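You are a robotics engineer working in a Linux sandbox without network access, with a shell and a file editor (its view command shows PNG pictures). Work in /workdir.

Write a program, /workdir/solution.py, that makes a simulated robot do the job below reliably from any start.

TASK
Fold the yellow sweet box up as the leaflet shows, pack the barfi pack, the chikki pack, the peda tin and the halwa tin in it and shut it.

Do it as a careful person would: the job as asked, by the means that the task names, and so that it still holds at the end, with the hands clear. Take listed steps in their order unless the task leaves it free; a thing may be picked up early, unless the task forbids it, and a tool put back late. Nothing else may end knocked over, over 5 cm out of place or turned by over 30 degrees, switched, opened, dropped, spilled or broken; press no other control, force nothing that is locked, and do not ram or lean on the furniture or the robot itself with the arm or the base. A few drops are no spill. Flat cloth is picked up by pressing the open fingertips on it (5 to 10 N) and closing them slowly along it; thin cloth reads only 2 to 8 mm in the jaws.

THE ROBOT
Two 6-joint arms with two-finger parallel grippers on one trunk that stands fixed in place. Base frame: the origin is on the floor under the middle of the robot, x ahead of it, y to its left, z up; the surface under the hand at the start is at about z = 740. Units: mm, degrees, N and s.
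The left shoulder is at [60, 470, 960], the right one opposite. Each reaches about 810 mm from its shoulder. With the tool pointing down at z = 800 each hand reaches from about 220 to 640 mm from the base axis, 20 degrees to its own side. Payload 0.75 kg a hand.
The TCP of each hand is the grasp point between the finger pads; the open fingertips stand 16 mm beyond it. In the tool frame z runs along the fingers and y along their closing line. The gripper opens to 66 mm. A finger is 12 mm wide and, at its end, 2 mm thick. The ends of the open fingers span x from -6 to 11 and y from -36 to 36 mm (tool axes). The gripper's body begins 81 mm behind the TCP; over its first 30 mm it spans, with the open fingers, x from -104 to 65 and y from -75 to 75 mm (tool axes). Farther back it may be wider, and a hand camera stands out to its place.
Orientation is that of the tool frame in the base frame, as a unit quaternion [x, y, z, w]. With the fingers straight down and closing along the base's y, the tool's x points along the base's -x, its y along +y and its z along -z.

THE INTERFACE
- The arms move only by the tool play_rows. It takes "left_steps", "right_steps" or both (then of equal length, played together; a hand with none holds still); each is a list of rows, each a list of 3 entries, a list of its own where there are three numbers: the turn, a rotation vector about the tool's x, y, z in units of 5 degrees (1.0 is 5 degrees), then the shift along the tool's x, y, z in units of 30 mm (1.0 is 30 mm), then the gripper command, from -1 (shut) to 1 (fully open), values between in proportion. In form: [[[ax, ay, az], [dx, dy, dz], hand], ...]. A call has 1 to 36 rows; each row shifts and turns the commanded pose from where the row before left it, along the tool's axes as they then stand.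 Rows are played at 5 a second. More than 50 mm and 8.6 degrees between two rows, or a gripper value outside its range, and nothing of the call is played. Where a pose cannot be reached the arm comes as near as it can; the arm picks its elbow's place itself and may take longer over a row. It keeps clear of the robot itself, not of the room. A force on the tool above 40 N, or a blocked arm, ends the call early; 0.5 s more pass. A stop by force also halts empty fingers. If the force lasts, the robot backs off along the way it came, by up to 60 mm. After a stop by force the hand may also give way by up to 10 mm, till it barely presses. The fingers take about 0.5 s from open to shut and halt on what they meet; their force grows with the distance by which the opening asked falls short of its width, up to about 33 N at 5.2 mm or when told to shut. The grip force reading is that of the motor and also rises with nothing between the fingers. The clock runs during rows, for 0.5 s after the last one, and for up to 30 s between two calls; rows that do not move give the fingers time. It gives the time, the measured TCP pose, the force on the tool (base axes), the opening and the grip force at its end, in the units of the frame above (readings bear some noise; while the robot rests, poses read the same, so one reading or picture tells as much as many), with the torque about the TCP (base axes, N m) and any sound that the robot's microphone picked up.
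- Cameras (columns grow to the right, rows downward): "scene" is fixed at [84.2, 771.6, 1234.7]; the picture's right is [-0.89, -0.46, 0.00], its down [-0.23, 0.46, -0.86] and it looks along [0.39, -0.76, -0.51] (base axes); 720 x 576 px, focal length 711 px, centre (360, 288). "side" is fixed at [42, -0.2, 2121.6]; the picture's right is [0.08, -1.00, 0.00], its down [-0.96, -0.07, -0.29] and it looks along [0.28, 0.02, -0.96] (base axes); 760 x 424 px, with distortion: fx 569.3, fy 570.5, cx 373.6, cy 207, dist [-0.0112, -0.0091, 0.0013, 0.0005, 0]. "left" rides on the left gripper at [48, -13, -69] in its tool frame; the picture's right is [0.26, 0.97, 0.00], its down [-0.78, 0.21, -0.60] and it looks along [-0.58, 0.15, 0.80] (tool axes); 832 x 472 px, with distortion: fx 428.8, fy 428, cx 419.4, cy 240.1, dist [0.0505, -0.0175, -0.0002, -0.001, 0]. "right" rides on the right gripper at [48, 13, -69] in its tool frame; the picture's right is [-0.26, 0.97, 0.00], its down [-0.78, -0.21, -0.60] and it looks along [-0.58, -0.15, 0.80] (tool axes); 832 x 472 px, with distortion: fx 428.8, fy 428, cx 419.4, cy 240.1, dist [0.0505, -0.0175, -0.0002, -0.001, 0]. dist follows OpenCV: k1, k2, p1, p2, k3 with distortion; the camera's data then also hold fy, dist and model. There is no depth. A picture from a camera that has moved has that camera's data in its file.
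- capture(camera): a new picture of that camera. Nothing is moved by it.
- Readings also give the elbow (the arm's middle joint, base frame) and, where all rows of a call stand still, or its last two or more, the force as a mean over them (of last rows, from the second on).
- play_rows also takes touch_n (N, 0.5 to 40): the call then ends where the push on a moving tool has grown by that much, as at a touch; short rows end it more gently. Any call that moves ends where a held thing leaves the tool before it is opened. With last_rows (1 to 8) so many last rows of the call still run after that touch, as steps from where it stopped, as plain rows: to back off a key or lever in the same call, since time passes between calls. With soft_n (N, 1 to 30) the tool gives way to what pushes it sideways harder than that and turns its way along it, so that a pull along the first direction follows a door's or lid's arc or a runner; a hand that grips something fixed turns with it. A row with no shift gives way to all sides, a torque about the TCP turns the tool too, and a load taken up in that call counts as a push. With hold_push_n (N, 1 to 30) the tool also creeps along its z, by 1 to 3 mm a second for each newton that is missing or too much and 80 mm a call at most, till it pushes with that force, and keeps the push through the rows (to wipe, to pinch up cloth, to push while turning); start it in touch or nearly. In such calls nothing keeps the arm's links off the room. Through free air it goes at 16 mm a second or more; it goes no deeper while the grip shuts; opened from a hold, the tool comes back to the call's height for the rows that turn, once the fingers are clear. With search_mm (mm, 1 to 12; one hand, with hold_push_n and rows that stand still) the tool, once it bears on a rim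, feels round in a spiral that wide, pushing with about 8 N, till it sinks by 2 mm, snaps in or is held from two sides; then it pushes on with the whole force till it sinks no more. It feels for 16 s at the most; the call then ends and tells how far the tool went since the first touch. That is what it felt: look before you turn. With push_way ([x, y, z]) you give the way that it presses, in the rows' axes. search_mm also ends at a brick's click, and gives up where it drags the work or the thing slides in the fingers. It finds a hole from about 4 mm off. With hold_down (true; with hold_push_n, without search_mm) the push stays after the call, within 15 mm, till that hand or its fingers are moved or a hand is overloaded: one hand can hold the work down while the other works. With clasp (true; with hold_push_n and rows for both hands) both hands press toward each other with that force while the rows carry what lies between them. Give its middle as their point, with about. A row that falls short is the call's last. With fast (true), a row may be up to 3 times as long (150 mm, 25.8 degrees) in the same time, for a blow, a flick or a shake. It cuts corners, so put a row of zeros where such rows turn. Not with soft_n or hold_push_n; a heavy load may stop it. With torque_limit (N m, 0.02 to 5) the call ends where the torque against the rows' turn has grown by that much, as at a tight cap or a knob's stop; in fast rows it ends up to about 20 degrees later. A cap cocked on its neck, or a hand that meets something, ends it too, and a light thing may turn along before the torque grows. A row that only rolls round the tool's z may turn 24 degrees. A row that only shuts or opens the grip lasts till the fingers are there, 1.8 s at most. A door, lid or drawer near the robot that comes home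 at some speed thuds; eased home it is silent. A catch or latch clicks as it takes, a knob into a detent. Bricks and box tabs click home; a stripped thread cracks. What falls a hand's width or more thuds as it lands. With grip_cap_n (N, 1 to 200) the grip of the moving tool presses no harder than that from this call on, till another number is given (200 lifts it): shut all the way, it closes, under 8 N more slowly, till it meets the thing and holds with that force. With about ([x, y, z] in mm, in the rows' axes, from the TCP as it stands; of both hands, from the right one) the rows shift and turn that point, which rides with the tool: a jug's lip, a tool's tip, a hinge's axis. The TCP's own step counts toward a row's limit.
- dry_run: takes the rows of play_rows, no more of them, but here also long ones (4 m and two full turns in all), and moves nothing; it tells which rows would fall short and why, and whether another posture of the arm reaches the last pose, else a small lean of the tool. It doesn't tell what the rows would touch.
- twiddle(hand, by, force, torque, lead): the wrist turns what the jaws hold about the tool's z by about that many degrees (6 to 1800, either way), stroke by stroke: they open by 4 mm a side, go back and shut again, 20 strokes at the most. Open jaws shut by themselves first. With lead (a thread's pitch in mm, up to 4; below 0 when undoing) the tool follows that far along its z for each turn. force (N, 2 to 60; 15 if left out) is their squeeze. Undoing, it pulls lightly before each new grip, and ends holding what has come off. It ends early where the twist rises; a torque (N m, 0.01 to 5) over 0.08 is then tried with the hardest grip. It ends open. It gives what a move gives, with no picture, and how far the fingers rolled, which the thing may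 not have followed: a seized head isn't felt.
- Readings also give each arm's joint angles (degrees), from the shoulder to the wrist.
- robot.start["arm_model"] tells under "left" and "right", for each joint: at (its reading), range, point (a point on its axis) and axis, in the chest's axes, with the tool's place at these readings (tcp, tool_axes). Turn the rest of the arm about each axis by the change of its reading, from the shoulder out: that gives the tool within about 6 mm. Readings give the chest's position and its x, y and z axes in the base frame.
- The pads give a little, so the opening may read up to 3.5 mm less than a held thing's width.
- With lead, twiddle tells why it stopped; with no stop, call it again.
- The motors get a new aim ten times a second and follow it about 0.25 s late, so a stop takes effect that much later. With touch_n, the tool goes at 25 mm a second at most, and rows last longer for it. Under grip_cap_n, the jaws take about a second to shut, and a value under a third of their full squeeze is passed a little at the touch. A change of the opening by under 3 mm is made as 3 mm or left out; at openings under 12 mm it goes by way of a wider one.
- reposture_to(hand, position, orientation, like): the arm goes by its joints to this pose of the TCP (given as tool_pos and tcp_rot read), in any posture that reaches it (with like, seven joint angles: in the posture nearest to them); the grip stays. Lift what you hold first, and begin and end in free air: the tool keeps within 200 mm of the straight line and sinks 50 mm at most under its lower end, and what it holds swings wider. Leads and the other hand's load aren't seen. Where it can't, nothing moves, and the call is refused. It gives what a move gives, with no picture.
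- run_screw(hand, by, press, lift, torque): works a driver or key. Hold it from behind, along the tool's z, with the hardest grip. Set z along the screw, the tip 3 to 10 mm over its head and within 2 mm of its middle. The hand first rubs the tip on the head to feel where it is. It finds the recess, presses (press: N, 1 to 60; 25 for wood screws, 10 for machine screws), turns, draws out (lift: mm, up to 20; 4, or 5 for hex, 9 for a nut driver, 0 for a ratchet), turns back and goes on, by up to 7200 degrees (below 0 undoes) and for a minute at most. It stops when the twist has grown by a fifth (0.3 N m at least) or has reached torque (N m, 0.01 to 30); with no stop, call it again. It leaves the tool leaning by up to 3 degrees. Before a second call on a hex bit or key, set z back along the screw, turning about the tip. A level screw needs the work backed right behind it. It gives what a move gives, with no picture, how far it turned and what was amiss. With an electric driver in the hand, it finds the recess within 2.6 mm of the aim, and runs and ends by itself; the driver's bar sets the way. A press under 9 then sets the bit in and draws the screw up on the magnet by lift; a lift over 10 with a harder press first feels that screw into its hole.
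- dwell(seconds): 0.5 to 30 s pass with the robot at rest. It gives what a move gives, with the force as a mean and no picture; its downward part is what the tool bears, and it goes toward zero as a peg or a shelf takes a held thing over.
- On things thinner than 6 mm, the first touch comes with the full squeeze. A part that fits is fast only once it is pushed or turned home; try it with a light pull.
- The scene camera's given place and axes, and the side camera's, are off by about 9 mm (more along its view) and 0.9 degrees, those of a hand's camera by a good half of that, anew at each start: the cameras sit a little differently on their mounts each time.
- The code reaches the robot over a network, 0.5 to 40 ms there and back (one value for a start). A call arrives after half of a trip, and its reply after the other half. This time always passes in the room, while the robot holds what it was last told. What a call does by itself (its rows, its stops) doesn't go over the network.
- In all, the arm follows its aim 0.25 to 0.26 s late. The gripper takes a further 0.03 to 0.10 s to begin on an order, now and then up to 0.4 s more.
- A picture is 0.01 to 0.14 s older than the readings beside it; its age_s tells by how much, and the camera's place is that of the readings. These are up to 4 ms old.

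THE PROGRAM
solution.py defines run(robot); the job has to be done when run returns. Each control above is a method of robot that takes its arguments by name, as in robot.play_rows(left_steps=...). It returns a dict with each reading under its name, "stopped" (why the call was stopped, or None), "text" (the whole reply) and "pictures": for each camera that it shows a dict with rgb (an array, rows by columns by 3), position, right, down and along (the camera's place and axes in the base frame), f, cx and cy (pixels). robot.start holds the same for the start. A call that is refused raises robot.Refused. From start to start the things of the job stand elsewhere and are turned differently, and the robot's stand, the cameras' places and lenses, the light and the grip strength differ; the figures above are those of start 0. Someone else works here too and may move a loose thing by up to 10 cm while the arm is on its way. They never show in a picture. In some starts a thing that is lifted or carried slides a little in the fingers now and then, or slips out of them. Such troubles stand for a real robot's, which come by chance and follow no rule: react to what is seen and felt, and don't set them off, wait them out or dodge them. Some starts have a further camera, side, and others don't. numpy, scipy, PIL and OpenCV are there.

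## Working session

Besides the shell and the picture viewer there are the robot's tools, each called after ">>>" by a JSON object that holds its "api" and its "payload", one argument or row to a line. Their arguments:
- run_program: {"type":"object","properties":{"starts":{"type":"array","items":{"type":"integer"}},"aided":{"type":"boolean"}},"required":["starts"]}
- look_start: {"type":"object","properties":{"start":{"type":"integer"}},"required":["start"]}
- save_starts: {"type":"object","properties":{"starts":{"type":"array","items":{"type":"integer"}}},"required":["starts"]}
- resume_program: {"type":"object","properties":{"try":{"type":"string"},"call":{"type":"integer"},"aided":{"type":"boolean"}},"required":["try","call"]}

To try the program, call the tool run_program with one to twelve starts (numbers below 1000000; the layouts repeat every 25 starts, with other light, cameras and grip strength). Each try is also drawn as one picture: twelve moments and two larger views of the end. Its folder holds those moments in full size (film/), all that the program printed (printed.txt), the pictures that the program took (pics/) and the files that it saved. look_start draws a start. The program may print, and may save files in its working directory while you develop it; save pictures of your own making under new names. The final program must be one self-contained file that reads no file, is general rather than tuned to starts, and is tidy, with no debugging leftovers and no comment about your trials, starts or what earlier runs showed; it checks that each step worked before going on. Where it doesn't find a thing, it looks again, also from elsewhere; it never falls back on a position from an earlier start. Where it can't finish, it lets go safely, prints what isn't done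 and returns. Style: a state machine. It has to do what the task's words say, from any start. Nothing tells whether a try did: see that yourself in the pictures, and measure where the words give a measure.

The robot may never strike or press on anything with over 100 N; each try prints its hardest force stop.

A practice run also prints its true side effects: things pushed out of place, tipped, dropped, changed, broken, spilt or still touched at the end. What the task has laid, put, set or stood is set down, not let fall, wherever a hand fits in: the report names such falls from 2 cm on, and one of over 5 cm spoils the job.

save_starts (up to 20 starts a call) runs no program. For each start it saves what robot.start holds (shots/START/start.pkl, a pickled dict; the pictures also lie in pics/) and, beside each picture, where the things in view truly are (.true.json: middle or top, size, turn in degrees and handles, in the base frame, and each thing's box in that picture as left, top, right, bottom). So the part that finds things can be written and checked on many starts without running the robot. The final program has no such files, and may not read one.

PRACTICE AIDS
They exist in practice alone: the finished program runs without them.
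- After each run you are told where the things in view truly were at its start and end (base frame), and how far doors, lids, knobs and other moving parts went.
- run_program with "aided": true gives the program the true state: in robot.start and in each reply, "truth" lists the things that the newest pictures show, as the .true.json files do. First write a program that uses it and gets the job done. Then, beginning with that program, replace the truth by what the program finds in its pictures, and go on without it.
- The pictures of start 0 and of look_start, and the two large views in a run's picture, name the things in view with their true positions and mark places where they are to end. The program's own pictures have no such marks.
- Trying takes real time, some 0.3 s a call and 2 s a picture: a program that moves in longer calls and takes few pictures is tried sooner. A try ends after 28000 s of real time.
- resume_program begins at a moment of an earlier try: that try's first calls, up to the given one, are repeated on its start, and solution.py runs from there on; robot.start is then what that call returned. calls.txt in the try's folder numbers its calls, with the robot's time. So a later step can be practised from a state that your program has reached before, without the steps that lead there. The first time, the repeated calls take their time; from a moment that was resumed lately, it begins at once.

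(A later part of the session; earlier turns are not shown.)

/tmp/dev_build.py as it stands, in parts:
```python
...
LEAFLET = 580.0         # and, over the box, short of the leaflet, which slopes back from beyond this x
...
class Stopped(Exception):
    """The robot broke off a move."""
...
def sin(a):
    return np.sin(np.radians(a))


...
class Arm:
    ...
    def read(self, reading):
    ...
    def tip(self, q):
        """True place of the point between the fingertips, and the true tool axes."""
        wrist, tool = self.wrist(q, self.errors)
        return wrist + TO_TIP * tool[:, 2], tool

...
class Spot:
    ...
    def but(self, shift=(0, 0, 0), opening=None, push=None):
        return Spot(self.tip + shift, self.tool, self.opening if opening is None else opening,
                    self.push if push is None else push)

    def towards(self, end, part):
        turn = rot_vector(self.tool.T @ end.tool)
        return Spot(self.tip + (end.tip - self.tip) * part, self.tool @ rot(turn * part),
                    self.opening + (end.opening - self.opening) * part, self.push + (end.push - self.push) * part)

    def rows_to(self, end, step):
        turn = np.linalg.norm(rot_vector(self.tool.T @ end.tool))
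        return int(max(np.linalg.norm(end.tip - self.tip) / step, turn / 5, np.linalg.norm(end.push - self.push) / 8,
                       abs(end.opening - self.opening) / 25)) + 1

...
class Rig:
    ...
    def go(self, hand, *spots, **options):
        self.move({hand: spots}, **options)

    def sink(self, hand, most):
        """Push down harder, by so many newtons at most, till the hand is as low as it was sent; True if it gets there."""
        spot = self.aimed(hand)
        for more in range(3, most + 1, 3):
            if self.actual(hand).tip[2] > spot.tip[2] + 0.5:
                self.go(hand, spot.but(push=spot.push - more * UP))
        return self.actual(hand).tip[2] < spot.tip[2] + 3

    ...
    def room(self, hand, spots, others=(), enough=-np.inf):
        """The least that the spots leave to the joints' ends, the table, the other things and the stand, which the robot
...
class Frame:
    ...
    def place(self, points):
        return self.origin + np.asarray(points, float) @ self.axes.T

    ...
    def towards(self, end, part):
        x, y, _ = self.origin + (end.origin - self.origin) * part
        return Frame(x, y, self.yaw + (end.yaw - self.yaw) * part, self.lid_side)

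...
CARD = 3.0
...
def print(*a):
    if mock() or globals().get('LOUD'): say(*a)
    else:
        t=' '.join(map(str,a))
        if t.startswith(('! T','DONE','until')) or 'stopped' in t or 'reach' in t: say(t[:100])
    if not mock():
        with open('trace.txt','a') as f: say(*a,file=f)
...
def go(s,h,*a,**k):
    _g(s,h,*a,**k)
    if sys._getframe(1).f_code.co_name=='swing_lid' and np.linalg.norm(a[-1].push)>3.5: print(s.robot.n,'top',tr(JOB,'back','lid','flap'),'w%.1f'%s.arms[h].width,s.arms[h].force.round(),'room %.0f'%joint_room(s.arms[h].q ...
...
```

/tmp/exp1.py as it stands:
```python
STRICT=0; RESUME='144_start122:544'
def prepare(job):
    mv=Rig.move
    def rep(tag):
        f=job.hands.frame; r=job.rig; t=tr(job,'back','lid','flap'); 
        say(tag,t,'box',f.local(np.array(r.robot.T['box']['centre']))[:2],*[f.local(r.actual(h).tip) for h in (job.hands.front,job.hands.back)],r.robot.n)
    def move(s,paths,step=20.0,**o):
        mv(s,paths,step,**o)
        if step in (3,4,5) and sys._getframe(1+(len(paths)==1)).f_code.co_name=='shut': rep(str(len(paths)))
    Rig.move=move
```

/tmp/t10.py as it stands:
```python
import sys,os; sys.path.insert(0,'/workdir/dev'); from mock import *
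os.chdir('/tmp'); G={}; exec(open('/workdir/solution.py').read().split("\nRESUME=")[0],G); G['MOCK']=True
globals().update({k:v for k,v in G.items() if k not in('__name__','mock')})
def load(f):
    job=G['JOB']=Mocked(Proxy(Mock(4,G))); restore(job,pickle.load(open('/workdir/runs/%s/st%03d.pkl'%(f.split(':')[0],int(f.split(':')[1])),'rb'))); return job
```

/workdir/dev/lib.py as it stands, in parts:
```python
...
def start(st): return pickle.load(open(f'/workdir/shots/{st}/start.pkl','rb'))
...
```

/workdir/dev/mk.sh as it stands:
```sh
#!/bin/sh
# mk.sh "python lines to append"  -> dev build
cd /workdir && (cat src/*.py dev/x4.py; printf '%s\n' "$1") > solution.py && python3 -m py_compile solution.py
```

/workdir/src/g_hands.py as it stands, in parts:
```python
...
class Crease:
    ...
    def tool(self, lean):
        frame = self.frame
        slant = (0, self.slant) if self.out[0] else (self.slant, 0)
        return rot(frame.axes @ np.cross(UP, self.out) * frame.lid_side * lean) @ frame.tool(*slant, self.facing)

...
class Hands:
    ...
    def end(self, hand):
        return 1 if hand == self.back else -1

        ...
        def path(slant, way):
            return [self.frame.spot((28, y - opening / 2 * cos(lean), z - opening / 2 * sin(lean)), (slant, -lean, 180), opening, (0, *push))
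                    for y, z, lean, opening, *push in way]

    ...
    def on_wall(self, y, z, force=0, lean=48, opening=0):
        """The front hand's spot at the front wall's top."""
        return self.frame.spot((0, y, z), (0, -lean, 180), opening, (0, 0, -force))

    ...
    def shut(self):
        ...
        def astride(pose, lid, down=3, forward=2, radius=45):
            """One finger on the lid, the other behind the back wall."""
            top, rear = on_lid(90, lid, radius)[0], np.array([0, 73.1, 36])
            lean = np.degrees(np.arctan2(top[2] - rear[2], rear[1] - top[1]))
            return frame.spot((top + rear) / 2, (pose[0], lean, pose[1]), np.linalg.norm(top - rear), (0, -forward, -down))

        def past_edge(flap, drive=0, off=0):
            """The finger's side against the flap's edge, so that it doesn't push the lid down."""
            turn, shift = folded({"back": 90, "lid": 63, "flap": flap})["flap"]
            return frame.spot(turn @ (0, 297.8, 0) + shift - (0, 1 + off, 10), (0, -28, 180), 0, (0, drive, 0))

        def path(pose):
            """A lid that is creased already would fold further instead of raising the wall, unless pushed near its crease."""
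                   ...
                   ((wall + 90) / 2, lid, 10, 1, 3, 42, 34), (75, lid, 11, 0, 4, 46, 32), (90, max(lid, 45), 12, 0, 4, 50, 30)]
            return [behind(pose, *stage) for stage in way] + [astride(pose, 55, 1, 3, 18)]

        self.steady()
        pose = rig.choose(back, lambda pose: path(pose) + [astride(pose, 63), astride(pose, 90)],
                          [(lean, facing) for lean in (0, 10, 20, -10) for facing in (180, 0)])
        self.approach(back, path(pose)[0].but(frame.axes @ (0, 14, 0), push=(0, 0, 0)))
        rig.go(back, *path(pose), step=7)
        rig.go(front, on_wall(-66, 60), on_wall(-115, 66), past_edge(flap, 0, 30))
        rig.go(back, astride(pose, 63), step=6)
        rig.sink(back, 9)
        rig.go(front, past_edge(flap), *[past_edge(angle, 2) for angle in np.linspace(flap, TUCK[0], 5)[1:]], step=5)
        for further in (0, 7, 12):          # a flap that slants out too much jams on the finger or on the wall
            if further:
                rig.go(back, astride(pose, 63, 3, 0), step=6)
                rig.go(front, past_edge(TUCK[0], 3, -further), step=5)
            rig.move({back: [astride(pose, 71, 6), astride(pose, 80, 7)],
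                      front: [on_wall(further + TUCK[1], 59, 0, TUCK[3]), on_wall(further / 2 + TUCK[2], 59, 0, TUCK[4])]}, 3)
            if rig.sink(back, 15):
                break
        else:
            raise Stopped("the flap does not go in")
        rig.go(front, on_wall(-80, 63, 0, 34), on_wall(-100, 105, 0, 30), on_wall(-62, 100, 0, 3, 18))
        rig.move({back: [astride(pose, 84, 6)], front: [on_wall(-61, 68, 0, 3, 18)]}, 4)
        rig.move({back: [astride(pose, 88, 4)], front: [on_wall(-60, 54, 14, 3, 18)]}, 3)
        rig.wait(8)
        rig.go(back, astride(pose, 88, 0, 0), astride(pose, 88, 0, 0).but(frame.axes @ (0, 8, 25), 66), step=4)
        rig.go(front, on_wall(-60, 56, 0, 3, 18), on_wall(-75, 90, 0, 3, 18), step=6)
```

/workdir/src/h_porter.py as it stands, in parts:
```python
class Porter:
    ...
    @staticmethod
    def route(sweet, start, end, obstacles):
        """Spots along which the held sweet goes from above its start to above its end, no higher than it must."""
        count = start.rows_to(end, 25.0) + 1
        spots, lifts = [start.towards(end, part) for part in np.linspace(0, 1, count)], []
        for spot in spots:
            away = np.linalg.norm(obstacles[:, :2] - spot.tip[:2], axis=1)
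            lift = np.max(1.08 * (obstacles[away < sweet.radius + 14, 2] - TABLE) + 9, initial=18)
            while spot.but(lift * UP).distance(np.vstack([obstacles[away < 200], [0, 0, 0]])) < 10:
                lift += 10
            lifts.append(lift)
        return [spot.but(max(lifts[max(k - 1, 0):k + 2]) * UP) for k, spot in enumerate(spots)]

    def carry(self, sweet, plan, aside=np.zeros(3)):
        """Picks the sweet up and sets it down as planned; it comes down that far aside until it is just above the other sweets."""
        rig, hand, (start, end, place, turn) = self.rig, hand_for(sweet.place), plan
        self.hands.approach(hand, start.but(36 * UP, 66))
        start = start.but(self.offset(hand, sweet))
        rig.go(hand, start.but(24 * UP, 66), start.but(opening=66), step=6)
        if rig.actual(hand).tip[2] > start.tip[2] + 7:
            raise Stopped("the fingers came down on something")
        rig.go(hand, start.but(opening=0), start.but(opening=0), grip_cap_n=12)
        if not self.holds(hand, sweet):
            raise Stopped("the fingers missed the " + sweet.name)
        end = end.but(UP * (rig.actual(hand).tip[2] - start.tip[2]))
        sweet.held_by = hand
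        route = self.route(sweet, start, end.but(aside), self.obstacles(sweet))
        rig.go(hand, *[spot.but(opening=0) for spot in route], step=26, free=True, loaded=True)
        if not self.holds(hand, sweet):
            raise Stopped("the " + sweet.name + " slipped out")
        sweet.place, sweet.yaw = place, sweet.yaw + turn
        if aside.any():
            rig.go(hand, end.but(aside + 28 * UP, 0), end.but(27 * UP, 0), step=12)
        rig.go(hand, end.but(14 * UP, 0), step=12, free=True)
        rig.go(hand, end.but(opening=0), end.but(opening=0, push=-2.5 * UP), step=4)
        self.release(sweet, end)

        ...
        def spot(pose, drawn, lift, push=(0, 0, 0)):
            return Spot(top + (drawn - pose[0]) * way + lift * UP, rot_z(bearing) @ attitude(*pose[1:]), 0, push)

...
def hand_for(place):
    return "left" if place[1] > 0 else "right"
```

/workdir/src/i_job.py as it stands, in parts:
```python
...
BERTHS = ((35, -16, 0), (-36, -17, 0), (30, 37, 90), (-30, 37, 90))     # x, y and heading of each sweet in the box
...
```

```bash
cd /workdir; sed -i 's/on_wall(further + TUCK\[1\], 59, 0, TUCK\[3\]), on_wall(further \/ 2 + TUCK\[2\], 59, 0, TUCK\[4\])/on_wall(further + TUCK[1], 59, TUCK[5], TUCK[3]), on_wall(further \/ 2 + TUCK[2], 59, TUCK[5], TUCK[4])/' src/g_hands.py; sh dev/mk.sh "$(cat /tmp/exp1.py; echo 'TUCK=(112,-47,-53,28,30,-6)')"
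```

```text
(no output)
```

>>> {"api": "resume_program", "payload": {
  "try": "144_start122",
  "call": 544,
  "aided": true
}}

```text
start 122: the program ran to its end; ended at 1454 s after 54 calls; force stops 0; side effects: sweet barfi was dropped, not set down; barfi pack was let fall 5 cm into its place; picture: runs/148_start122/film.png
truly, at the start (base frame, mm): yellow sweet box middle [469.0, -41.0, 741.0], turned -175.0 degrees; barfi pack middle [353.0, -370.0, 751.0], turned 134.0 degrees; yellow sweet box inside top [469.0, -42.0, 743.0], turned -175.0 degrees; chikki pack middle [471.0, -476.0, 750.0], turned 173.0 degrees; peda tin middle [383.0, 290.0, 751.0], turned 2.0 degrees; halwa tin middle [601.0, 262.0, 751.0], turned -42.0 degrees; yellow sweet box right front ear middle [354.0, 47.0, 741.0], turned to -0.0 degrees (shut 90.0, open 0.0); yellow sweet box wall top middle [458.0, 85.0, 741.0], turned to -0.0 degrees (shut 90.0, open 0.0); yellow sweet box inner wall middle [456.0, 113.0, 741.0], turned to -0.0 degrees (shut 90.0, open 0.0); yellow sweet box front wall middle [461.0, 56.0, 741.0], turned to -0.0 degrees (shut 90.0, open 0.0); yellow sweet box right side middle [362.0, -50.0, 741.0], turned to -0.0 degrees (shut 90.0, open 0.0); yellow sweet box left front ear middle [567.0, 66.0, 741.0], turned to -0.0 degrees (shut 90.0, open 0.0); yellow sweet box right back ear middle [371.0, -146.0, 741.0], turned to 0.0 degrees (shut 90.0, open 0.0); yellow sweet box right lid wing middle [390.0, -241.0, 741.0], turned to 0.0 degrees (shut 90.0, open 0.0); yellow sweet box left side middle [576.0, -31.0, 741.0], turned to -0.0 degrees (shut 90.0, open 0.0); yellow sweet box back wall middle [478.0, -138.0, 741.0], turned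 to -0.0 degrees (shut 90.0, open 0.0)
truly, at the end (base frame, mm): yellow sweet box middle [375.0, -18.0, 741.0], turned 180.0 degrees; barfi pack middle [414.0, -13.0, 754.0], turned -178.0 degrees; yellow sweet box inside top [375.0, -20.0, 743.0], turned 180.0 degrees; chikki pack middle [402.0, -544.0, 750.0], turned 174.0 degrees; halwa tin middle [347.0, -57.0, 754.0], turned -42.0 degrees; yellow sweet box back wall middle [375.0, -91.0, 767.0], turned to 87.7 degrees (shut 90.0, open 0.0); yellow sweet box right back ear middle [322.0, -86.0, 767.0], turned to 89.5 degrees (shut 90.0, open 0.0); yellow sweet box wall top middle [376.0, 50.0, 793.0], turned to 84.4 degrees (shut 90.0, open 0.0); yellow sweet box front wall middle [376.0, 53.0, 767.0], turned to 89.5 degrees (shut 90.0, open 0.0); yellow sweet box inner wall middle [376.0, 46.0, 768.0], turned to 94.7 degrees (shut 90.0, open 0.0); yellow sweet box lid flap middle [376.0, 42.0, 765.0], turned to 84.6 degrees (shut 90.0, open 0.0); yellow sweet box lid middle [375.0, -25.0, 789.0], turned to 95.1 degrees (shut 90.0, open 0.0); yellow sweet box left lid wing middle [451.0, -24.0, 770.0], turned to 92.9 degrees (shut 90.0, open 0.0); yellow sweet box right lid wing middle [299.0, -23.0, 770.0], turned to 92.3 degrees (shut 90.0, open 0.0); yellow sweet box left side middle [457.0, -19.0, 767.0], turned to 89.8 degrees (shut 90.0, open 0.0); yellow sweet box right side middle [294.0, -18.0, 767.0], turned to 89.8 degrees (shut 90.0, open 0.0)
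truly, parts that move: yellow sweet box right front ear turns from 90 (shut) to 0 (open) degrees: -0 at the start, -0 to -0 on the way, -0 at the end; yellow sweet box wall top turns from 90 (shut) to 0 (open) degrees: -0 at the start, -0 to 84.9 on the way, 84.4 at the end; yellow sweet box inner wall turns from 90 (shut) to 0 (open) degrees: -0 at the start, -0 to 94.9 on the way, 94.7 at the end; yellow sweet box front wall turns from 90 (shut) to 0 (open) degrees: -0 at the start, -0 to 90.5 on the way, 89.5 at the end; yellow sweet box right side turns from 90 (shut) to 0 (open) degrees: -0 at the start, -0 to 89.8 on the way, 89.8 at the end; yellow sweet box left front ear turns from 90 (shut) to 0 (open) degrees: -0 at the start, -0 to -0 on the way, -0 at the end; yellow sweet box right back ear turns from 90 (shut) to 0 (open) degrees: 0 at the start, 0 to 90.1 on the way, 89.5 at the end; yellow sweet box right lid wing turns from 90 (shut) to 0 (open) degrees: 0 at the start, 0 to 92.6 on the way, 92.3 at the end
1 ba=90 li=55 fl=109 box [ 2.9 -5.7] [  2.8 -56.8  58.6] [ 0.4 52.1 55.3] 557
2 ba=90 li=59 fl=114 box [  5.9 -10.8] [  8.1 -59.5  55.9] [ 2.6 48.3 58.6] 559
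1 ba=83 li=62 fl=117 box [  5.9 -10.8] [  6.  -48.9  63.6] [ 0.6 56.6 53.6] 567
2 ba=90 li=61 fl=124 box [  7.9 -10.8] [  8.8 -53.7  59. ] [ 3.4 49.5 57.2] 569
1 ba=85 li=71 fl=118 box [6.  0.2] [  7.4 -44.6  61.4] [ 1.3 58.1 50.7] 577
2 ba=90 li=70 fl=116 box [12.   0.2] [ 10.7 -53.4  58.7] [ 6.6 53.5 52.9] 579
2 ba=88 li=93 fl=87 box [3.  3.3] [  0.  -61.4  67.2] [-2.6 53.2 40.8] 584
2 ba=88 li=95 fl=85 box [3.  2.3] [ -2.7 -64.2  48. ] [-3.2 52.9 40.9] 586
1 ba=88 li=95 fl=84 box [3.  2.3] [ -1.8 -63.6  48.5] [-3.9 58.  68.8] 589
DONE 598 t=1454 {'bring the box to its place of work': 3, 'pack the barfi pack': 4, 'move the arms f
```

```bash
cd /workdir; python3 - <<'E'
s=open('src/g_hands.py').read()
a=s.index("        rig.go(front, on_wall(-66, 60), on_wall(-115, 66), past_edge(flap, 0, 30))")
b=s.index("        rig.go(front, on_wall(-80, 63, 0, 34), on_wall(-100, 105, 0, 30)")
s=s[:a]+'''        rig.go(front, on_wall(-66, 60), on_wall(-115, 66), past_edge(flap, 0, 30))
        for lower in (0, 7, 12):        # if the box slides ahead, the lid stays too high and its flap jams on the finger
            if lower:
                rig.go(back, astride(pose, 63), step=6)
                rig.go(front, *[past_edge(angle) for angle in (105, 90, 75, flap)], past_edge(flap, 0, 20), step=8)
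            rig.go(back, astride(pose, 63 + lower), step=6)
            rig.sink(back, 9)
            rig.go(front, past_edge(flap), *[past_edge(angle, 2) for angle in np.linspace(flap, 105, 5)[1:]], step=5)
            rig.move({back: [astride(pose, 71 + lower, 6), astride(pose, 80 + lower / 2, 7)],
                      front: [on_wall(-51, 59, 0, 30), on_wall(-56, 59, 0, 34)]}, 3)
            if rig.sink(back, 18):
                break
        else:
            raise Stopped("the flap does not go in")
'''+s[b:]
open('src/g_hands.py','w').write(s)
E
sh dev/mk.sh "$(cat /tmp/exp1.py)"
```

```text
(no output)
```

>>> {"api": "resume_program", "payload": {
  "try": "144_start122",
  "call": 544,
  "aided": true
}}

```text
start 122: the program ran to its end; ended at 1433 s after 32 calls; force stops 0; side effects: sweet barfi was dropped, not set down; barfi pack was let fall 5 cm into its place; picture: runs/149_start122/film.png
truly, at the start (base frame, mm): yellow sweet box middle [469.0, -41.0, 741.0], turned -175.0 degrees; barfi pack middle [353.0, -370.0, 751.0], turned 134.0 degrees; yellow sweet box inside top [469.0, -42.0, 743.0], turned -175.0 degrees; chikki pack middle [471.0, -476.0, 750.0], turned 173.0 degrees; peda tin middle [383.0, 290.0, 751.0], turned 2.0 degrees; halwa tin middle [601.0, 262.0, 751.0], turned -42.0 degrees; yellow sweet box right front ear middle [354.0, 47.0, 741.0], turned to -0.0 degrees (shut 90.0, open 0.0); yellow sweet box wall top middle [458.0, 85.0, 741.0], turned to -0.0 degrees (shut 90.0, open 0.0); yellow sweet box inner wall middle [456.0, 113.0, 741.0], turned to -0.0 degrees (shut 90.0, open 0.0); yellow sweet box front wall middle [461.0, 56.0, 741.0], turned to -0.0 degrees (shut 90.0, open 0.0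); yellow sweet box right side middle [362.0, -50.0, 741.0], turned to -0.0 degrees (shut 90.0, open 0.0); yellow sweet box left front ear middle [567.0, 66.0, 741.0], turned to -0.0 degrees (shut 90.0, open 0.0); yellow sweet box right back ear middle [371.0, -146.0, 741.0], turned to 0.0 degrees (shut 90.0, open 0.0); yellow sweet box right lid wing middle [390.0, -241.0, 741.0], turned to 0.0 degrees (shut 90.0, open 0.0); yellow sweet box left side middle [576.0, -31.0, 741.0], turned to -0.0 degrees (shut 90.0, open 0.0); yellow sweet box back wall middle [478.0, -138.0, 741.0], turned to -0.0 degrees (shut 90.0, open 0.0)
truly, at the end (base frame, mm): yellow sweet box middle [376.0, -11.0, 741.0], turned 179.0 degrees; barfi pack middle [413.0, -7.0, 754.0], turned -178.0 degrees; chikki pack middle [402.0, -544.0, 750.0], turned 174.0 degrees; halwa tin middle [346.0, -49.0, 754.0], turned -42.0 degrees; yellow sweet box back wall middle [374.0, -83.0, 767.0], turned to 87.5 degrees (shut 90.0, open 0.0); yellow sweet box wall top middle [377.0, 58.0, 793.0], turned to 87.4 degrees (shut 90.0, open 0.0); yellow sweet box right back ear middle [321.0, -78.0, 767.0], turned to 89.4 degrees (shut 90.0, open 0.0); yellow sweet box front wall middle [377.0, 61.0, 767.0], turned to 89.5 degrees (shut 90.0, open 0.0); yellow sweet box inner wall middle [377.0, 54.0, 768.0], turned to 93.0 degrees (shut 90.0, open 0.0); yellow sweet box lid flap middle [376.0, 50.0, 772.0], turned to 86.2 degrees (shut 90.0, open 0.0); yellow sweet box lid middle [375.0, -18.0, 793.0], turned to 92.2 degrees (shut 90.0, open 0.0); yellow sweet box left lid wing middle [451.0, -16.0, 774.0], turned to 92.9 degrees (shut 90.0, open 0.0); yellow sweet box right lid wing middle [299.0,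 -14.0, 774.0], turned to 92.4 degrees (shut 90.0, open 0.0); yellow sweet box left side middle [457.0, -12.0, 767.0], turned to 89.2 degrees (shut 90.0, open 0.0); yellow sweet box right side middle [294.0, -9.0, 767.0], turned to 89.2 degrees (shut 90.0, open 0.0)
truly, parts that move: yellow sweet box right front ear turns from 90 (shut) to 0 (open) degrees: -0 at the start, -0 to -0 on the way, -0 at the end; yellow sweet box wall top turns from 90 (shut) to 0 (open) degrees: -0 at the start, -0 to 87.5 on the way, 87.4 at the end; yellow sweet box inner wall turns from 90 (shut) to 0 (open) degrees: -0 at the start, -0 to 94.8 on the way, 93 at the end; yellow sweet box front wall turns from 90 (shut) to 0 (open) degrees: -0 at the start, -0 to 90.5 on the way, 89.5 at the end; yellow sweet box right side turns from 90 (shut) to 0 (open) degrees: -0 at the start, -0 to 89.2 on the way, 89.2 at the end; yellow sweet box left front ear turns from 90 (shut) to 0 (open) degrees: -0 at the start, -0 to -0 on the way, -0 at the end; yellow sweet box right back ear turns from 90 (shut) to 0 (open) degrees: 0 at the start, 0 to 90 on the way, 89.4 at the end; yellow sweet box right lid wing turns from 90 (shut) to 0 (open) degrees: 0 at the start, 0 to 92.6 on the way, 92.4 at the end
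1 ba=90 li=57 fl=104 box [ 2.9 -5.7] [  2.1 -61.3  59.5] [ 1.5 52.3 54.3] 557
2 ba=89 li=77 fl=109 box [ 2.9 -5.7] [  1.6 -62.7  52.4] [ 1.  50.8 48.5] 559
2 ba=87 li=87 fl=91 box [ 2.9 -5.7] [  0.7 -61.4  68.2] [ 0.8 52.2 45.3] 562
2 ba=88 li=92 fl=86 box [ 2.9 -5.7] [ -1.1 -61.6  55.4] [-0.8 53.1 42.6] 564
1 ba=88 li=92 fl=86 box [ 2.9 -4.7] [ -0.5 -61.3  55.9] [-2.5 57.5 68.7] 567
DONE 576 t=1433 {'bring the box to its place of work': 3, 'pack the barfi pack': 4, 'move the arms f
```

```bash
cd /workdir; sed -i 's/for lower in (0, 7, 12):/for lower in LOWER:/' src/g_hands.py; sh dev/mk.sh "$(cat /tmp/exp1.py; echo 'LOWER=(-3,8,13)')"; sed -i 's/for lower in LOWER:/for lower in (2, 8, 13):/' src/g_hands.py
```

```text
(no output)
```

>>> {"api": "resume_program", "payload": {
  "try": "144_start122",
  "call": 544,
  "aided": true
}}

```text
start 122: the program ran to its end; ended at 1454 s after 47 calls; force stops 0; side effects: sweet barfi was dropped, not set down; barfi pack was let fall 5 cm into its place; picture: runs/150_start122/film.png
truly, at the start (base frame, mm): yellow sweet box middle [469.0, -41.0, 741.0], turned -175.0 degrees; barfi pack middle [353.0, -370.0, 751.0], turned 134.0 degrees; yellow sweet box inside top [469.0, -42.0, 743.0], turned -175.0 degrees; chikki pack middle [471.0, -476.0, 750.0], turned 173.0 degrees; peda tin middle [383.0, 290.0, 751.0], turned 2.0 degrees; halwa tin middle [601.0, 262.0, 751.0], turned -42.0 degrees; yellow sweet box right front ear middle [354.0, 47.0, 741.0], turned to -0.0 degrees (shut 90.0, open 0.0); yellow sweet box wall top middle [458.0, 85.0, 741.0], turned to -0.0 degrees (shut 90.0, open 0.0); yellow sweet box inner wall middle [456.0, 113.0, 741.0], turned to -0.0 degrees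 (shut 90.0, open 0.0); yellow sweet box front wall middle [461.0, 56.0, 741.0], turned to -0.0 degrees (shut 90.0, open 0.0); yellow sweet box right side middle [362.0, -50.0, 741.0], turned to -0.0 degrees (shut 90.0, open 0.0); yellow sweet box left front ear middle [567.0, 66.0, 741.0], turned to -0.0 degrees (shut 90.0, open 0.0); yellow sweet box right back ear middle [371.0, -146.0, 741.0], turned to 0.0 degrees (shut 90.0, open 0.0); yellow sweet box right lid wing middle [390.0, -241.0, 741.0], turned to 0.0 degrees (shut 90.0, open 0.0); yellow sweet box left side middle [576.0, -31.0, 741.0], turned to -0.0 degrees (shut 90.0, open 0.0); yellow sweet box back wall middle [478.0, -138.0, 741.0], turned to -0.0 degrees (shut 90.0, open 0.0)
truly, at the end (base frame, mm): yellow sweet box middle [379.0, -12.0, 741.0], turned 179.0 degrees; barfi pack middle [417.0, -7.0, 754.0], turned -178.0 degrees; chikki pack middle [402.0, -544.0, 750.0], turned 174.0 degrees; halwa tin middle [350.0, -49.0, 754.0], turned -42.0 degrees; yellow sweet box back wall middle [377.0, -85.0, 767.0], turned to 87.5 degrees (shut 90.0, open 0.0); yellow sweet box wall top middle [380.0, 57.0, 793.0], turned to 86.5 degrees (shut 90.0, open 0.0); yellow sweet box right back ear middle [324.0, -79.0, 767.0], turned to 89.4 degrees (shut 90.0, open 0.0); yellow sweet box front wall middle [380.0, 60.0, 767.0], turned to 89.5 degrees (shut 90.0, open 0.0); yellow sweet box inner wall middle [380.0, 53.0, 768.0], turned to 93.9 degrees (shut 90.0, open 0.0); yellow sweet box lid flap middle [380.0, 49.0, 772.0], turned to 86.4 degrees (shut 90.0, open 0.0); yellow sweet box lid middle [378.0, -19.0, 793.0], turned to 92.1 degrees (shut 90.0, open 0.0); yellow sweet box left lid wing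 middle [455.0, -17.0, 774.0], turned to 92.9 degrees (shut 90.0, open 0.0); yellow sweet box right lid wing middle [302.0, -14.0, 774.0], turned to 92.2 degrees (shut 90.0, open 0.0); yellow sweet box left side middle [460.0, -14.0, 767.0], turned to 89.2 degrees (shut 90.0, open 0.0); yellow sweet box right side middle [297.0, -10.0, 767.0], turned to 89.2 degrees (shut 90.0, open 0.0)
truly, parts that move: yellow sweet box right front ear turns from 90 (shut) to 0 (open) degrees: -0 at the start, -0 to -0 on the way, -0 at the end; yellow sweet box wall top turns from 90 (shut) to 0 (open) degrees: -0 at the start, -0 to 86.6 on the way, 86.5 at the end; yellow sweet box inner wall turns from 90 (shut) to 0 (open) degrees: -0 at the start, -0 to 94.8 on the way, 93.9 at the end; yellow sweet box front wall turns from 90 (shut) to 0 (open) degrees: -0 at the start, -0 to 90.6 on the way, 89.5 at the end; yellow sweet box right side turns from 90 (shut) to 0 (open) degrees: -0 at the start, -0 to 89.2 on the way, 89.2 at the end; yellow sweet box left front ear turns from 90 (shut) to 0 (open) degrees: -0 at the start, -0 to -0 on the way, -0 at the end; yellow sweet box right back ear turns from 90 (shut) to 0 (open) degrees: 0 at the start, 0 to 90.1 on the way, 89.4 at the end; yellow sweet box right lid wing turns from 90 (shut) to 0 (open) degrees: 0 at the start, 0 to 92.6 on the way, 92.2 at the end
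1 ba=90 li=52 fl=101 box [ 4.9 -6.7] [  1.9 -61.6  61.3] [ 0.1 54.6 53.5] 559
2 ba=90 li=62 fl=106 box [  6.9 -10.8] [  3.9 -65.6  49.7] [ 2.5 50.4 54.6] 561
1 ba=85 li=74 fl=108 box [ 5.9 -5.8] [  3.  -59.6  62.6] [-0.3 50.8 51.4] 572
2 ba=87 li=84 fl=108 box [ 6.9 -4.8] [  3.2 -61.9  52.2] [ 0.1 50.2 47.4] 574
2 ba=87 li=89 fl=90 box [ 5.9 -4.8] [  2.6 -61.1  69.7] [-1.1 51.1 43.6] 577
2 ba=88 li=92 fl=86 box [ 5.9 -4.8] [  0.9 -62.1  55.4] [-0.8 52.5 42.7] 579
1 ba=88 li=92 fl=86 box [ 6.9 -3.8] [  1.3 -62.2  55.9] [-1.9 58.3 68.2] 582
DONE 591 t=1454 {'bring the box to its place of work': 3, 'pack the barfi pack': 4, 'move the arms f
```

```bash
cd /workdir; python3 - <<'E'
def sub(f,a,b):
    s=open(f).read(); assert s.count(a)==1,(f,a,s.count(a)); open(f,'w').write(s.replace(a,b))
sub('src/h_porter.py','''    def route(sweet, start, end, obstacles):
        """Spots along which the held sweet goes from above its start to above its end, no higher than it must."""
        count = start.rows_to(end, 25.0) + 1
        spots, lifts = [start.towards(end, part) for part in np.linspace(0, 1, count)], []
''','''    def route(sweet, start, end, obstacles, bow=0):
        """Spots along which the held sweet goes from above its start to above its end, bowing out ahead, no higher than it must."""
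        parts = np.linspace(0, 1, start.rows_to(end, 25.0) + 1 + bow // 20)
        spots, lifts = [start.towards(end, part).but((bow * sin(180 * part), 0, 0)) for part in parts], []
''')
sub('src/h_porter.py','''    def carry(self, sweet, plan''','''    def lowest_route(self, hand, sweet, start, end):
        """Round the raised lid rather than over it, if the arm has room for that."""
        obstacles = self.obstacles(sweet)
        routes = {bow: self.route(sweet, start, end, obstacles, bow) for bow in range(0, 201, 40)}
        bows = sorted(routes, key=lambda bow: max(spot.tip[2] for spot in routes[bow]) + bow / 8)
        return next(routes[bow] for bow in bows if not bow or self.rig.room(hand, routes[bow], [obstacles]) > 3)

    def carry(self, sweet, plan''')
sub('src/h_porter.py','''        route = self.route(sweet, start, end.but(aside), self.obstacles(sweet))
''','''        route = self.lowest_route(hand, sweet, start, end.but(aside))
''')
E
sh dev/mk.sh "STRICT=0"
cat > /tmp/t22.py <<'E'
exec(open('/tmp/t10.py').read())
import glob,time
for d in sorted(glob.glob('/workdir/runs/143_*')+glob.glob('/workdir/runs/139_*')+glob.glob('/workdir/runs/138_*')):
    m=[l for l in open(d+'/trace.txt') if '== pack' in l]
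    if not m: continue
    job=load('%s:%s'%(os.path.basename(d),m[0].split()[0])); H=job.hands; fr=H.frame; out=[]; H.angles['flap']=60
    for w,(x,y,turn) in zip(job.sweets,BERTHS):
        hand=hand_for(w.place)
        plan=job.porter.plan(w,[(fr.place((x,y,0))[:2],fr.yaw+turn)],[(a,0) for a in (0,-8,8,-16,16,-24,24)],CARD)
        if not plan: out.append('none'); continue
        s,e,p,t=plan; t0=time.time(); r=job.porter.lowest_route(hand,w,s,e); r0=job.porter.route(w,s,e,job.porter.obstacles(w))
        if hand==H.back: out.append('%s %d->%d n%d xmax%d %.1fs'%(w.place.round().astype(int),max(q.tip[2] for q in r0)-740,max(q.tip[2] for q in r)-740,len(r),max(q.tip[0] for q in r),time.time()-t0))
        w.place,w.yaw=p,w.yaw+t
    print(os.path.basename(d),' | '.join(out))
E
python3 /tmp/t22.py
```

```text
138_start109 [459 339] 166->74 n19 xmax551 0.1s | [593 329] 147->116 n20 xmax592 0.1s
138_start110 [523 320] 148->74 n19 xmax588 0.1s | [428 351] 166->90 n24 xmax586 0.1s
138_start111 [540 285] 149->74 n16 xmax563 0.1s | [654 145] 74->74 n25 xmax655 0.1s
138_start112 [465 345] 163->74 n20 xmax552 0.1s | [363 350] 163->86 n24 xmax550 0.1s
138_start113 [ 347 -483] 165->74 n29 xmax536 0.1s | [ 395 -365] 165->74 n26 xmax564 0.1s
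138_start114 [488 295] 167->78 n16 xmax529 0.1s | [417 368] 168->88 n25 xmax580 0.1s
139_start112 [465 344] 164->74 n20 xmax552 0.1s | [382 349] 164->86 n24 xmax560 0.1s
139_start113 [ 347 -482] 163->74 n29 xmax538 0.1s | [ 396 -361] 163->74 n26 xmax566 0.1s
139_start115 [407 353] 161->77 n20 xmax524 0.1s | [289 412] 161->120 n26 xmax516 0.1s
139_start116 [457 338] 165->74 n19 xmax551 0.1s | [596 258] 134->78 n19 xmax596 0.1s
139_start117 [ 454 -354] 162->74 n22 xmax550 0.1s | [ 649 -401] 144->144 n22 xmax649 0.1s
139_start118 [469 361] 159->74 n20 xmax556 0.1s | [593 398] 142->104 n25 xmax614 0.1s
143_start119 [ 376 -392] 155->74 n27 xmax551 0.1s | [ 382 -482] 155->93 n31 xmax559 0.1s
143_start120 [405 339] 161->74 n21 xmax563 0.1s | [615 349] 143->115 n22 xmax615 0.1s
143_start121 [348 351] 158->74 n24 xmax576 0.1s | [437 350] 158->105 n22 xmax553 0.1s
143_start122 [ 353 -370] 167->121 n24 xmax540 0.1s | [ 471 -474] 167->74 n31 xmax607 0.1s
143_start123 [559 298] 132->74 n17 xmax577 0.1s | [383 350] 161->86 n23 xmax563 0.1s
143_start124 [398 358] 164->74 n22 xmax558 0.1s | [305 346] 163->163 n13 xmax339 0.1s
```

```bash
cd /workdir; python3 - <<'E'
def sub(f,a,b):
    s=open(f).read(); assert s.count(a)==1,(f,a,s.count(a)); open(f,'w').write(s.replace(a,b))
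sub('src/h_porter.py','''        parts = np.linspace(0, 1, start.rows_to(end, 25.0) + 1 + bow // 20)
        spots, lifts = [start.towards(end, part).but((bow * sin(180 * part), 0, 0)) for part in parts], []
        for spot in spots:
''','''        spots, lifts = [], []
        for part in np.linspace(0, 1, start.rows_to(end, 25.0) + 1 + bow // 40):
            spot = start.towards(end, part)
            spot = spot.but((np.clip(LEAFLET - 65 - spot.tip[0], 0, bow * sin(180 * part)), 0, 0))
''')
sub('src/h_porter.py','''            lifts.append(lift)
''','''            spots.append(spot)
            lifts.append(lift)
''')
sub('src/h_porter.py','for bow in range(0, 201, 40)}','for bow in (0, 100, 200, 300, 400)}')
sub('src/h_porter.py','+ bow / 8)','+ bow / 25)')
E
sh dev/mk.sh "STRICT=0"; python3 /tmp/t22.py
```

```text
138_start109 [459 339] 166->74 n18 xmax515 0.1s | [593 329] 147->74 n21 xmax592 0.1s
138_start110 [523 320] 148->74 n15 xmax523 0.1s | [428 351] 166->74 n21 xmax515 0.1s
138_start111 [540 285] 149->74 n14 xmax539 0.1s | [654 145] 74->74 n25 xmax655 0.1s
138_start112 [465 345] 163->76 n16 xmax515 0.1s | [363 350] 163->74 n21 xmax515 0.1s
138_start113 [ 347 -483] 165->74 n26 xmax515 0.1s | [ 395 -365] 165->74 n21 xmax515 0.1s
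138_start114 [488 295] 167->74 n14 xmax515 0.1s | [417 368] 168->74 n22 xmax515 0.1s
139_start112 [465 344] 164->76 n16 xmax515 0.1s | [382 349] 164->74 n21 xmax515 0.1s
139_start113 [ 347 -482] 163->74 n26 xmax515 0.1s | [ 396 -361] 163->74 n21 xmax515 0.1s
139_start115 [407 353] 161->74 n19 xmax515 0.1s | [289 412] 161->77 n23 xmax515 0.1s
139_start116 [457 338] 165->78 n15 xmax515 0.1s | [596 258] 134->74 n17 xmax596 0.1s
139_start117 [ 454 -354] 162->74 n18 xmax515 0.1s | [ 649 -401] 144->144 n22 xmax649 0.1s
139_start118 [469 361] 159->76 n16 xmax515 0.1s | [593 398] 142->74 n24 xmax593 0.1s
143_start119 [ 376 -392] 155->155 n19 xmax407 0.1s | [ 382 -482] 155->93 n26 xmax515 0.1s
143_start120 [405 339] 161->74 n18 xmax515 0.1s | [615 349] 143->74 n23 xmax615 0.1s
143_start121 [348 351] 158->74 n19 xmax515 0.1s | [437 350] 158->74 n21 xmax515 0.1s
143_start122 [ 353 -370] 167->167 n16 xmax406 0.1s | [ 471 -474] 167->74 n26 xmax515 0.1s
143_start123 [559 298] 132->74 n15 xmax559 0.1s | [383 350] 161->74 n20 xmax515 0.1s
143_start124 [398 358] 164->74 n19 xmax515 0.1s | [305 346] 163->74 n20 xmax515 0.1s
```

```bash
cd /workdir; cat > /tmp/t23.py <<'E'
exec(open('/tmp/t10.py').read())
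for f,k in (('143_start122:375',0),('143_start119',0),('139_start117',1)):
    if ':' not in f: f+=':'+[l for l in open('/workdir/runs/'+f+'/trace.txt') if '== pack' in l][0].split()[0]
    job=load(f); H=job.hands; fr=H.frame; H.angles['flap']=60
    w=[w for w in job.sweets if hand_for(w.place)==H.back][k]; x,y,turn=BERTHS[job.sweets.index(w)]; hand=H.back
    s,e,p,t=job.porter.plan(w,[(fr.place((x,y,0))[:2],fr.yaw+turn)],[(a,0) for a in (0,-8,8,-16,16,-24,24)],CARD); ob=job.porter.obstacles(w)
    print(f,w.name,s.tool[:,2],e.tool[:,2],s.tool[:,0],e.tool[:,0])
    for bow in (0,100,200,300,400):
        r=job.porter.route(w,s,e,ob,bow); print(bow,round(max(q.tip[2] for q in r)-740),[round(job.rig.room(hand,[q],[ob])) for q in r])
E
python3 /tmp/t23.py; sed -n '/^def joint_room/,/^$/p' src/b_arm.py
```

```text
143_start122:375 barfi pack [ 0.  0. -1.] [ 0.  0. -1.] [-0.7  0.7  0. ] [-1.  0.  0.]
0 168 [35, 31, 41, 36, 23, 25, 22, 30, 48, 38, 38, 24, 24, 25, 26, 12]
100 168 [35, 29, 30, 43, 29, 33, 29, 33, 43, 30, 35, 32, 29, 27, 20, 19, 18, 12]
200 75 [35, 33, 22, 7, 6, 15, 7, 13, 14, 13, 19, 19, 20, 19, 18, 9, -4, 0, 6, 10, 12]
300 75 [35, 34, 22, 8, 18, 12, 12, 6, 16, 13, 13, 19, 18, 18, 17, 20, 13, 4, -4, -4, -4, 1, 12]
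400 75 [35, 36, 26, 27, 24, 14, 15, 10, 7, 15, 14, 13, 16, 14, 13, 20, 18, 20, 15, 7, -4, -4, -4, -4, -4, 12]
143_start119:471 barfi pack [ 0.  0. -1.] [ 0.  0. -1.] [-0.  1.  0.] [-1.  0.  0.]
0 155 [36, 37, 27, 8, 45, 27, 21, 21, 24, 38, 31, 38, 51, 29, 24, 23, 26, 21, 7]
100 155 [36, 40, 30, 13, 60, 49, 37, 31, 35, 36, 30, 35, 33, 31, 28, 26, 24, 17, 18, 13, 7]
200 75 [36, 41, 38, 25, 15, 14, 14, 11, 8, 6, 9, 9, 8, 9, 12, 12, 18, 10, 0, -3, -3, 1, 5, 7]
300 75 [36, 43, 43, 35, 31, 21, 15, 11, 14, 6, 7, 9, 9, 8, 9, 11, 16, 16, 14, 6, -4, -4, -3, -3, -3, 7]
400 75 [36, 44, 48, 46, 36, 26, 18, 15, 10, 13, 7, 7, 9, 10, 7, 7, 9, 12, 10, 16, 15, 8, -1, -4, -4, -3, -3, -3, 7]
139_start117:426 chikki pack [ 0.  -0.3 -1. ] [-0.3  0.  -1. ] [ 0.2 -0.9  0.3] [-1.   0.   0.3]
0 145 [6, 10, 13, 16, 18, 20, 21, 22, 14, 8, 17, 17, 17, 17, 17, 19, 19, 19, 21, 20, 19, 17]
100 75 [6, 10, 13, 15, 17, 19, 20, 21, 22, 11, 10, 15, 7, -4, -5, -5, -3, -3, -3, -3, -1, 7, 13, 17]
200 75 [6, 9, 12, 14, 16, 18, 19, 20, 21, 22, 13, 7, 17, 11, 4, -5, -5, -5, -5, -5, -5, -3, -3, -3, -3, 7, 17]
300 75 [6, 9, 12, 14, 16, 17, 19, 20, 21, 22, 22, 10, 9, 17, 11, 4, -5, -5, -5, -5, -5, -5, -5, -5, -3, -3, -3, 1, 17]
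400 75 [6, 9, 11, 13, 15, 17, 18, 19, 20, 21, 22, 22, 12, 7, 14, 14, 8, 1, -5, -5, -5, -5, -5, -5, -5, -5, -5, -3, -3, -3, -3, 17]
def joint_room(q):
    """How far the joints are from their ends, from the stretched arm and from the straight wrist."""
    return min(2 * (68 - q[1]), q[2] - 28, 168 - abs(q[3]), 1.5 * (q[4] - 10), 1.5 * (120 - q[4]), 1.5 * (170 - abs(q[5])))
```

```bash
cd /workdir; python3 - <<'E'
def sub(f,a,b):
    s=open(f).read(); assert s.count(a)==1,(f,a,s.count(a)); open(f,'w').write(s.replace(a,b))
sub('src/h_porter.py','bow * sin(180 * part))','bow * min(3 * part, 1 - part))')
sub('src/h_porter.py','for bow in (0, 100, 200, 300, 400)}','for bow in (0, 150, 220, 290, 360, 450)}')
sub('src/h_porter.py','[obstacles]) > 3)','[obstacles]) > 0)')
E
sh dev/mk.sh "STRICT=0"; python3 /tmp/t22.py
```

```text
138_start109 [459 339] 166->74 n22 xmax515 0.1s | [593 329] 147->74 n27 xmax592 0.1s
138_start110 [523 320] 148->74 n20 xmax523 0.1s | [428 351] 166->118 n25 xmax515 0.1s
138_start111 [540 285] 149->74 n17 xmax539 0.1s | [654 145] 74->74 n25 xmax655 0.1s
138_start112 [465 345] 163->76 n21 xmax515 0.1s | [363 350] 163->114 n25 xmax515 0.1s
138_start113 [ 347 -483] 165->74 n32 xmax515 0.1s | [ 395 -365] 165->97 n27 xmax515 0.1s
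138_start114 [488 295] 167->74 n19 xmax515 0.1s | [417 368] 168->117 n26 xmax515 0.1s
139_start112 [465 344] 164->76 n21 xmax515 0.1s | [382 349] 164->114 n25 xmax515 0.1s
139_start113 [ 347 -482] 163->74 n32 xmax515 0.1s | [ 396 -361] 163->87 n27 xmax515 0.1s
139_start115 [407 353] 161->77 n23 xmax515 0.1s | [289 412] 161->131 n27 xmax515 0.1s
139_start116 [457 338] 165->74 n22 xmax515 0.1s | [596 258] 134->74 n22 xmax596 0.1s
139_start117 [ 454 -354] 162->74 n23 xmax515 0.1s | [ 649 -401] 144->144 n22 xmax649 0.2s
139_start118 [469 361] 159->76 n21 xmax515 0.1s | [593 398] 142->85 n30 xmax593 0.1s
143_start119 [ 376 -392] 155->74 n28 xmax515 0.1s | [ 382 -482] 155->117 n32 xmax515 0.1s
143_start120 [405 339] 161->77 n22 xmax515 0.1s | [615 349] 143->74 n29 xmax615 0.1s
143_start121 [348 351] 158->77 n25 xmax515 0.1s | [437 350] 158->105 n25 xmax515 0.1s
143_start122 [ 353 -370] 167->74 n25 xmax515 0.1s | [ 471 -474] 167->106 n32 xmax515 0.1s
143_start123 [559 298] 132->74 n18 xmax559 0.1s | [383 350] 161->114 n24 xmax515 0.1s
143_start124 [398 358] 164->74 n25 xmax515 0.1s | [305 346] 163->122 n24 xmax515 0.1s
```

```bash
cd /workdir; python3 - <<'E'
def sub(f,a,b):
    s=open(f).read(); assert s.count(a)==1,(f,a,s.count(a)); open(f,'w').write(s.replace(a,b))
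sub('src/h_porter.py','for bow in (0, 150, 220, 290, 360, 450)}','for bow in (0, 150, 220, 300, 400, 550, 700)}')
sub('src/h_porter.py','+ bow / 25)','+ bow / 30)')
sub('src/h_porter.py','+ 1 + bow // 40)','+ 1 + bow // 50)')
sub('src/h_porter.py','''        """Spots along which the held sweet goes from above its start to above its end, bowing out ahead, no higher than it must."""
''','''        """Spots along which the held sweet goes from above its start to above its end, no higher than it must.
        With a bow, the way goes out ahead first, as far as the leaflet allows."""
''')
E
sh dev/mk.sh "STRICT=0"; python3 /tmp/t22.py | cut -c1-110
```

```text
138_start109 [459 339] 166->74 n21 xmax515 0.1s | [593 329] 147->74 n27 xmax592 0.1s
138_start110 [523 320] 148->74 n19 xmax523 0.1s | [428 351] 166->81 n28 xmax515 0.1s
138_start111 [540 285] 149->74 n16 xmax539 0.1s | [654 145] 74->74 n25 xmax655 0.1s
138_start112 [465 345] 163->74 n20 xmax515 0.1s | [363 350] 163->74 n28 xmax515 0.1s
138_start113 [ 347 -483] 165->74 n32 xmax515 0.1s | [ 395 -365] 165->74 n27 xmax515 0.1s
138_start114 [488 295] 167->74 n18 xmax515 0.1s | [417 368] 168->79 n29 xmax515 0.1s
139_start112 [465 344] 164->76 n20 xmax515 0.1s | [382 349] 164->74 n28 xmax515 0.1s
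139_start113 [ 347 -482] 163->74 n32 xmax515 0.1s | [ 396 -361] 163->74 n27 xmax515 0.1s
139_start115 [407 353] 161->74 n22 xmax515 0.1s | [289 412] 161->96 n30 xmax515 0.1s
139_start116 [457 338] 165->74 n21 xmax515 0.1s | [596 258] 134->74 n21 xmax596 0.1s
139_start117 [ 454 -354] 162->74 n22 xmax515 0.1s | [ 649 -401] 144->144 n22 xmax649 0.2s
139_start118 [469 361] 159->74 n20 xmax515 0.1s | [593 398] 142->76 n30 xmax593 0.1s
143_start119 [ 376 -392] 155->74 n27 xmax515 0.1s | [ 382 -482] 155->74 n35 xmax515 0.1s
143_start120 [405 339] 161->74 n21 xmax515 0.1s | [615 349] 143->77 n26 xmax615 0.1s
143_start121 [348 351] 158->74 n25 xmax515 0.1s | [437 350] 158->74 n28 xmax515 0.1s
143_start122 [ 353 -370] 167->74 n24 xmax515 0.1s | [ 471 -474] 167->77 n32 xmax515 0.1s
143_start123 [559 298] 132->74 n17 xmax559 0.1s | [383 350] 161->74 n27 xmax515 0.1s
143_start124 [398 358] 164->74 n22 xmax515 0.1s | [305 346] 163->78 n27 xmax515 0.1s
```

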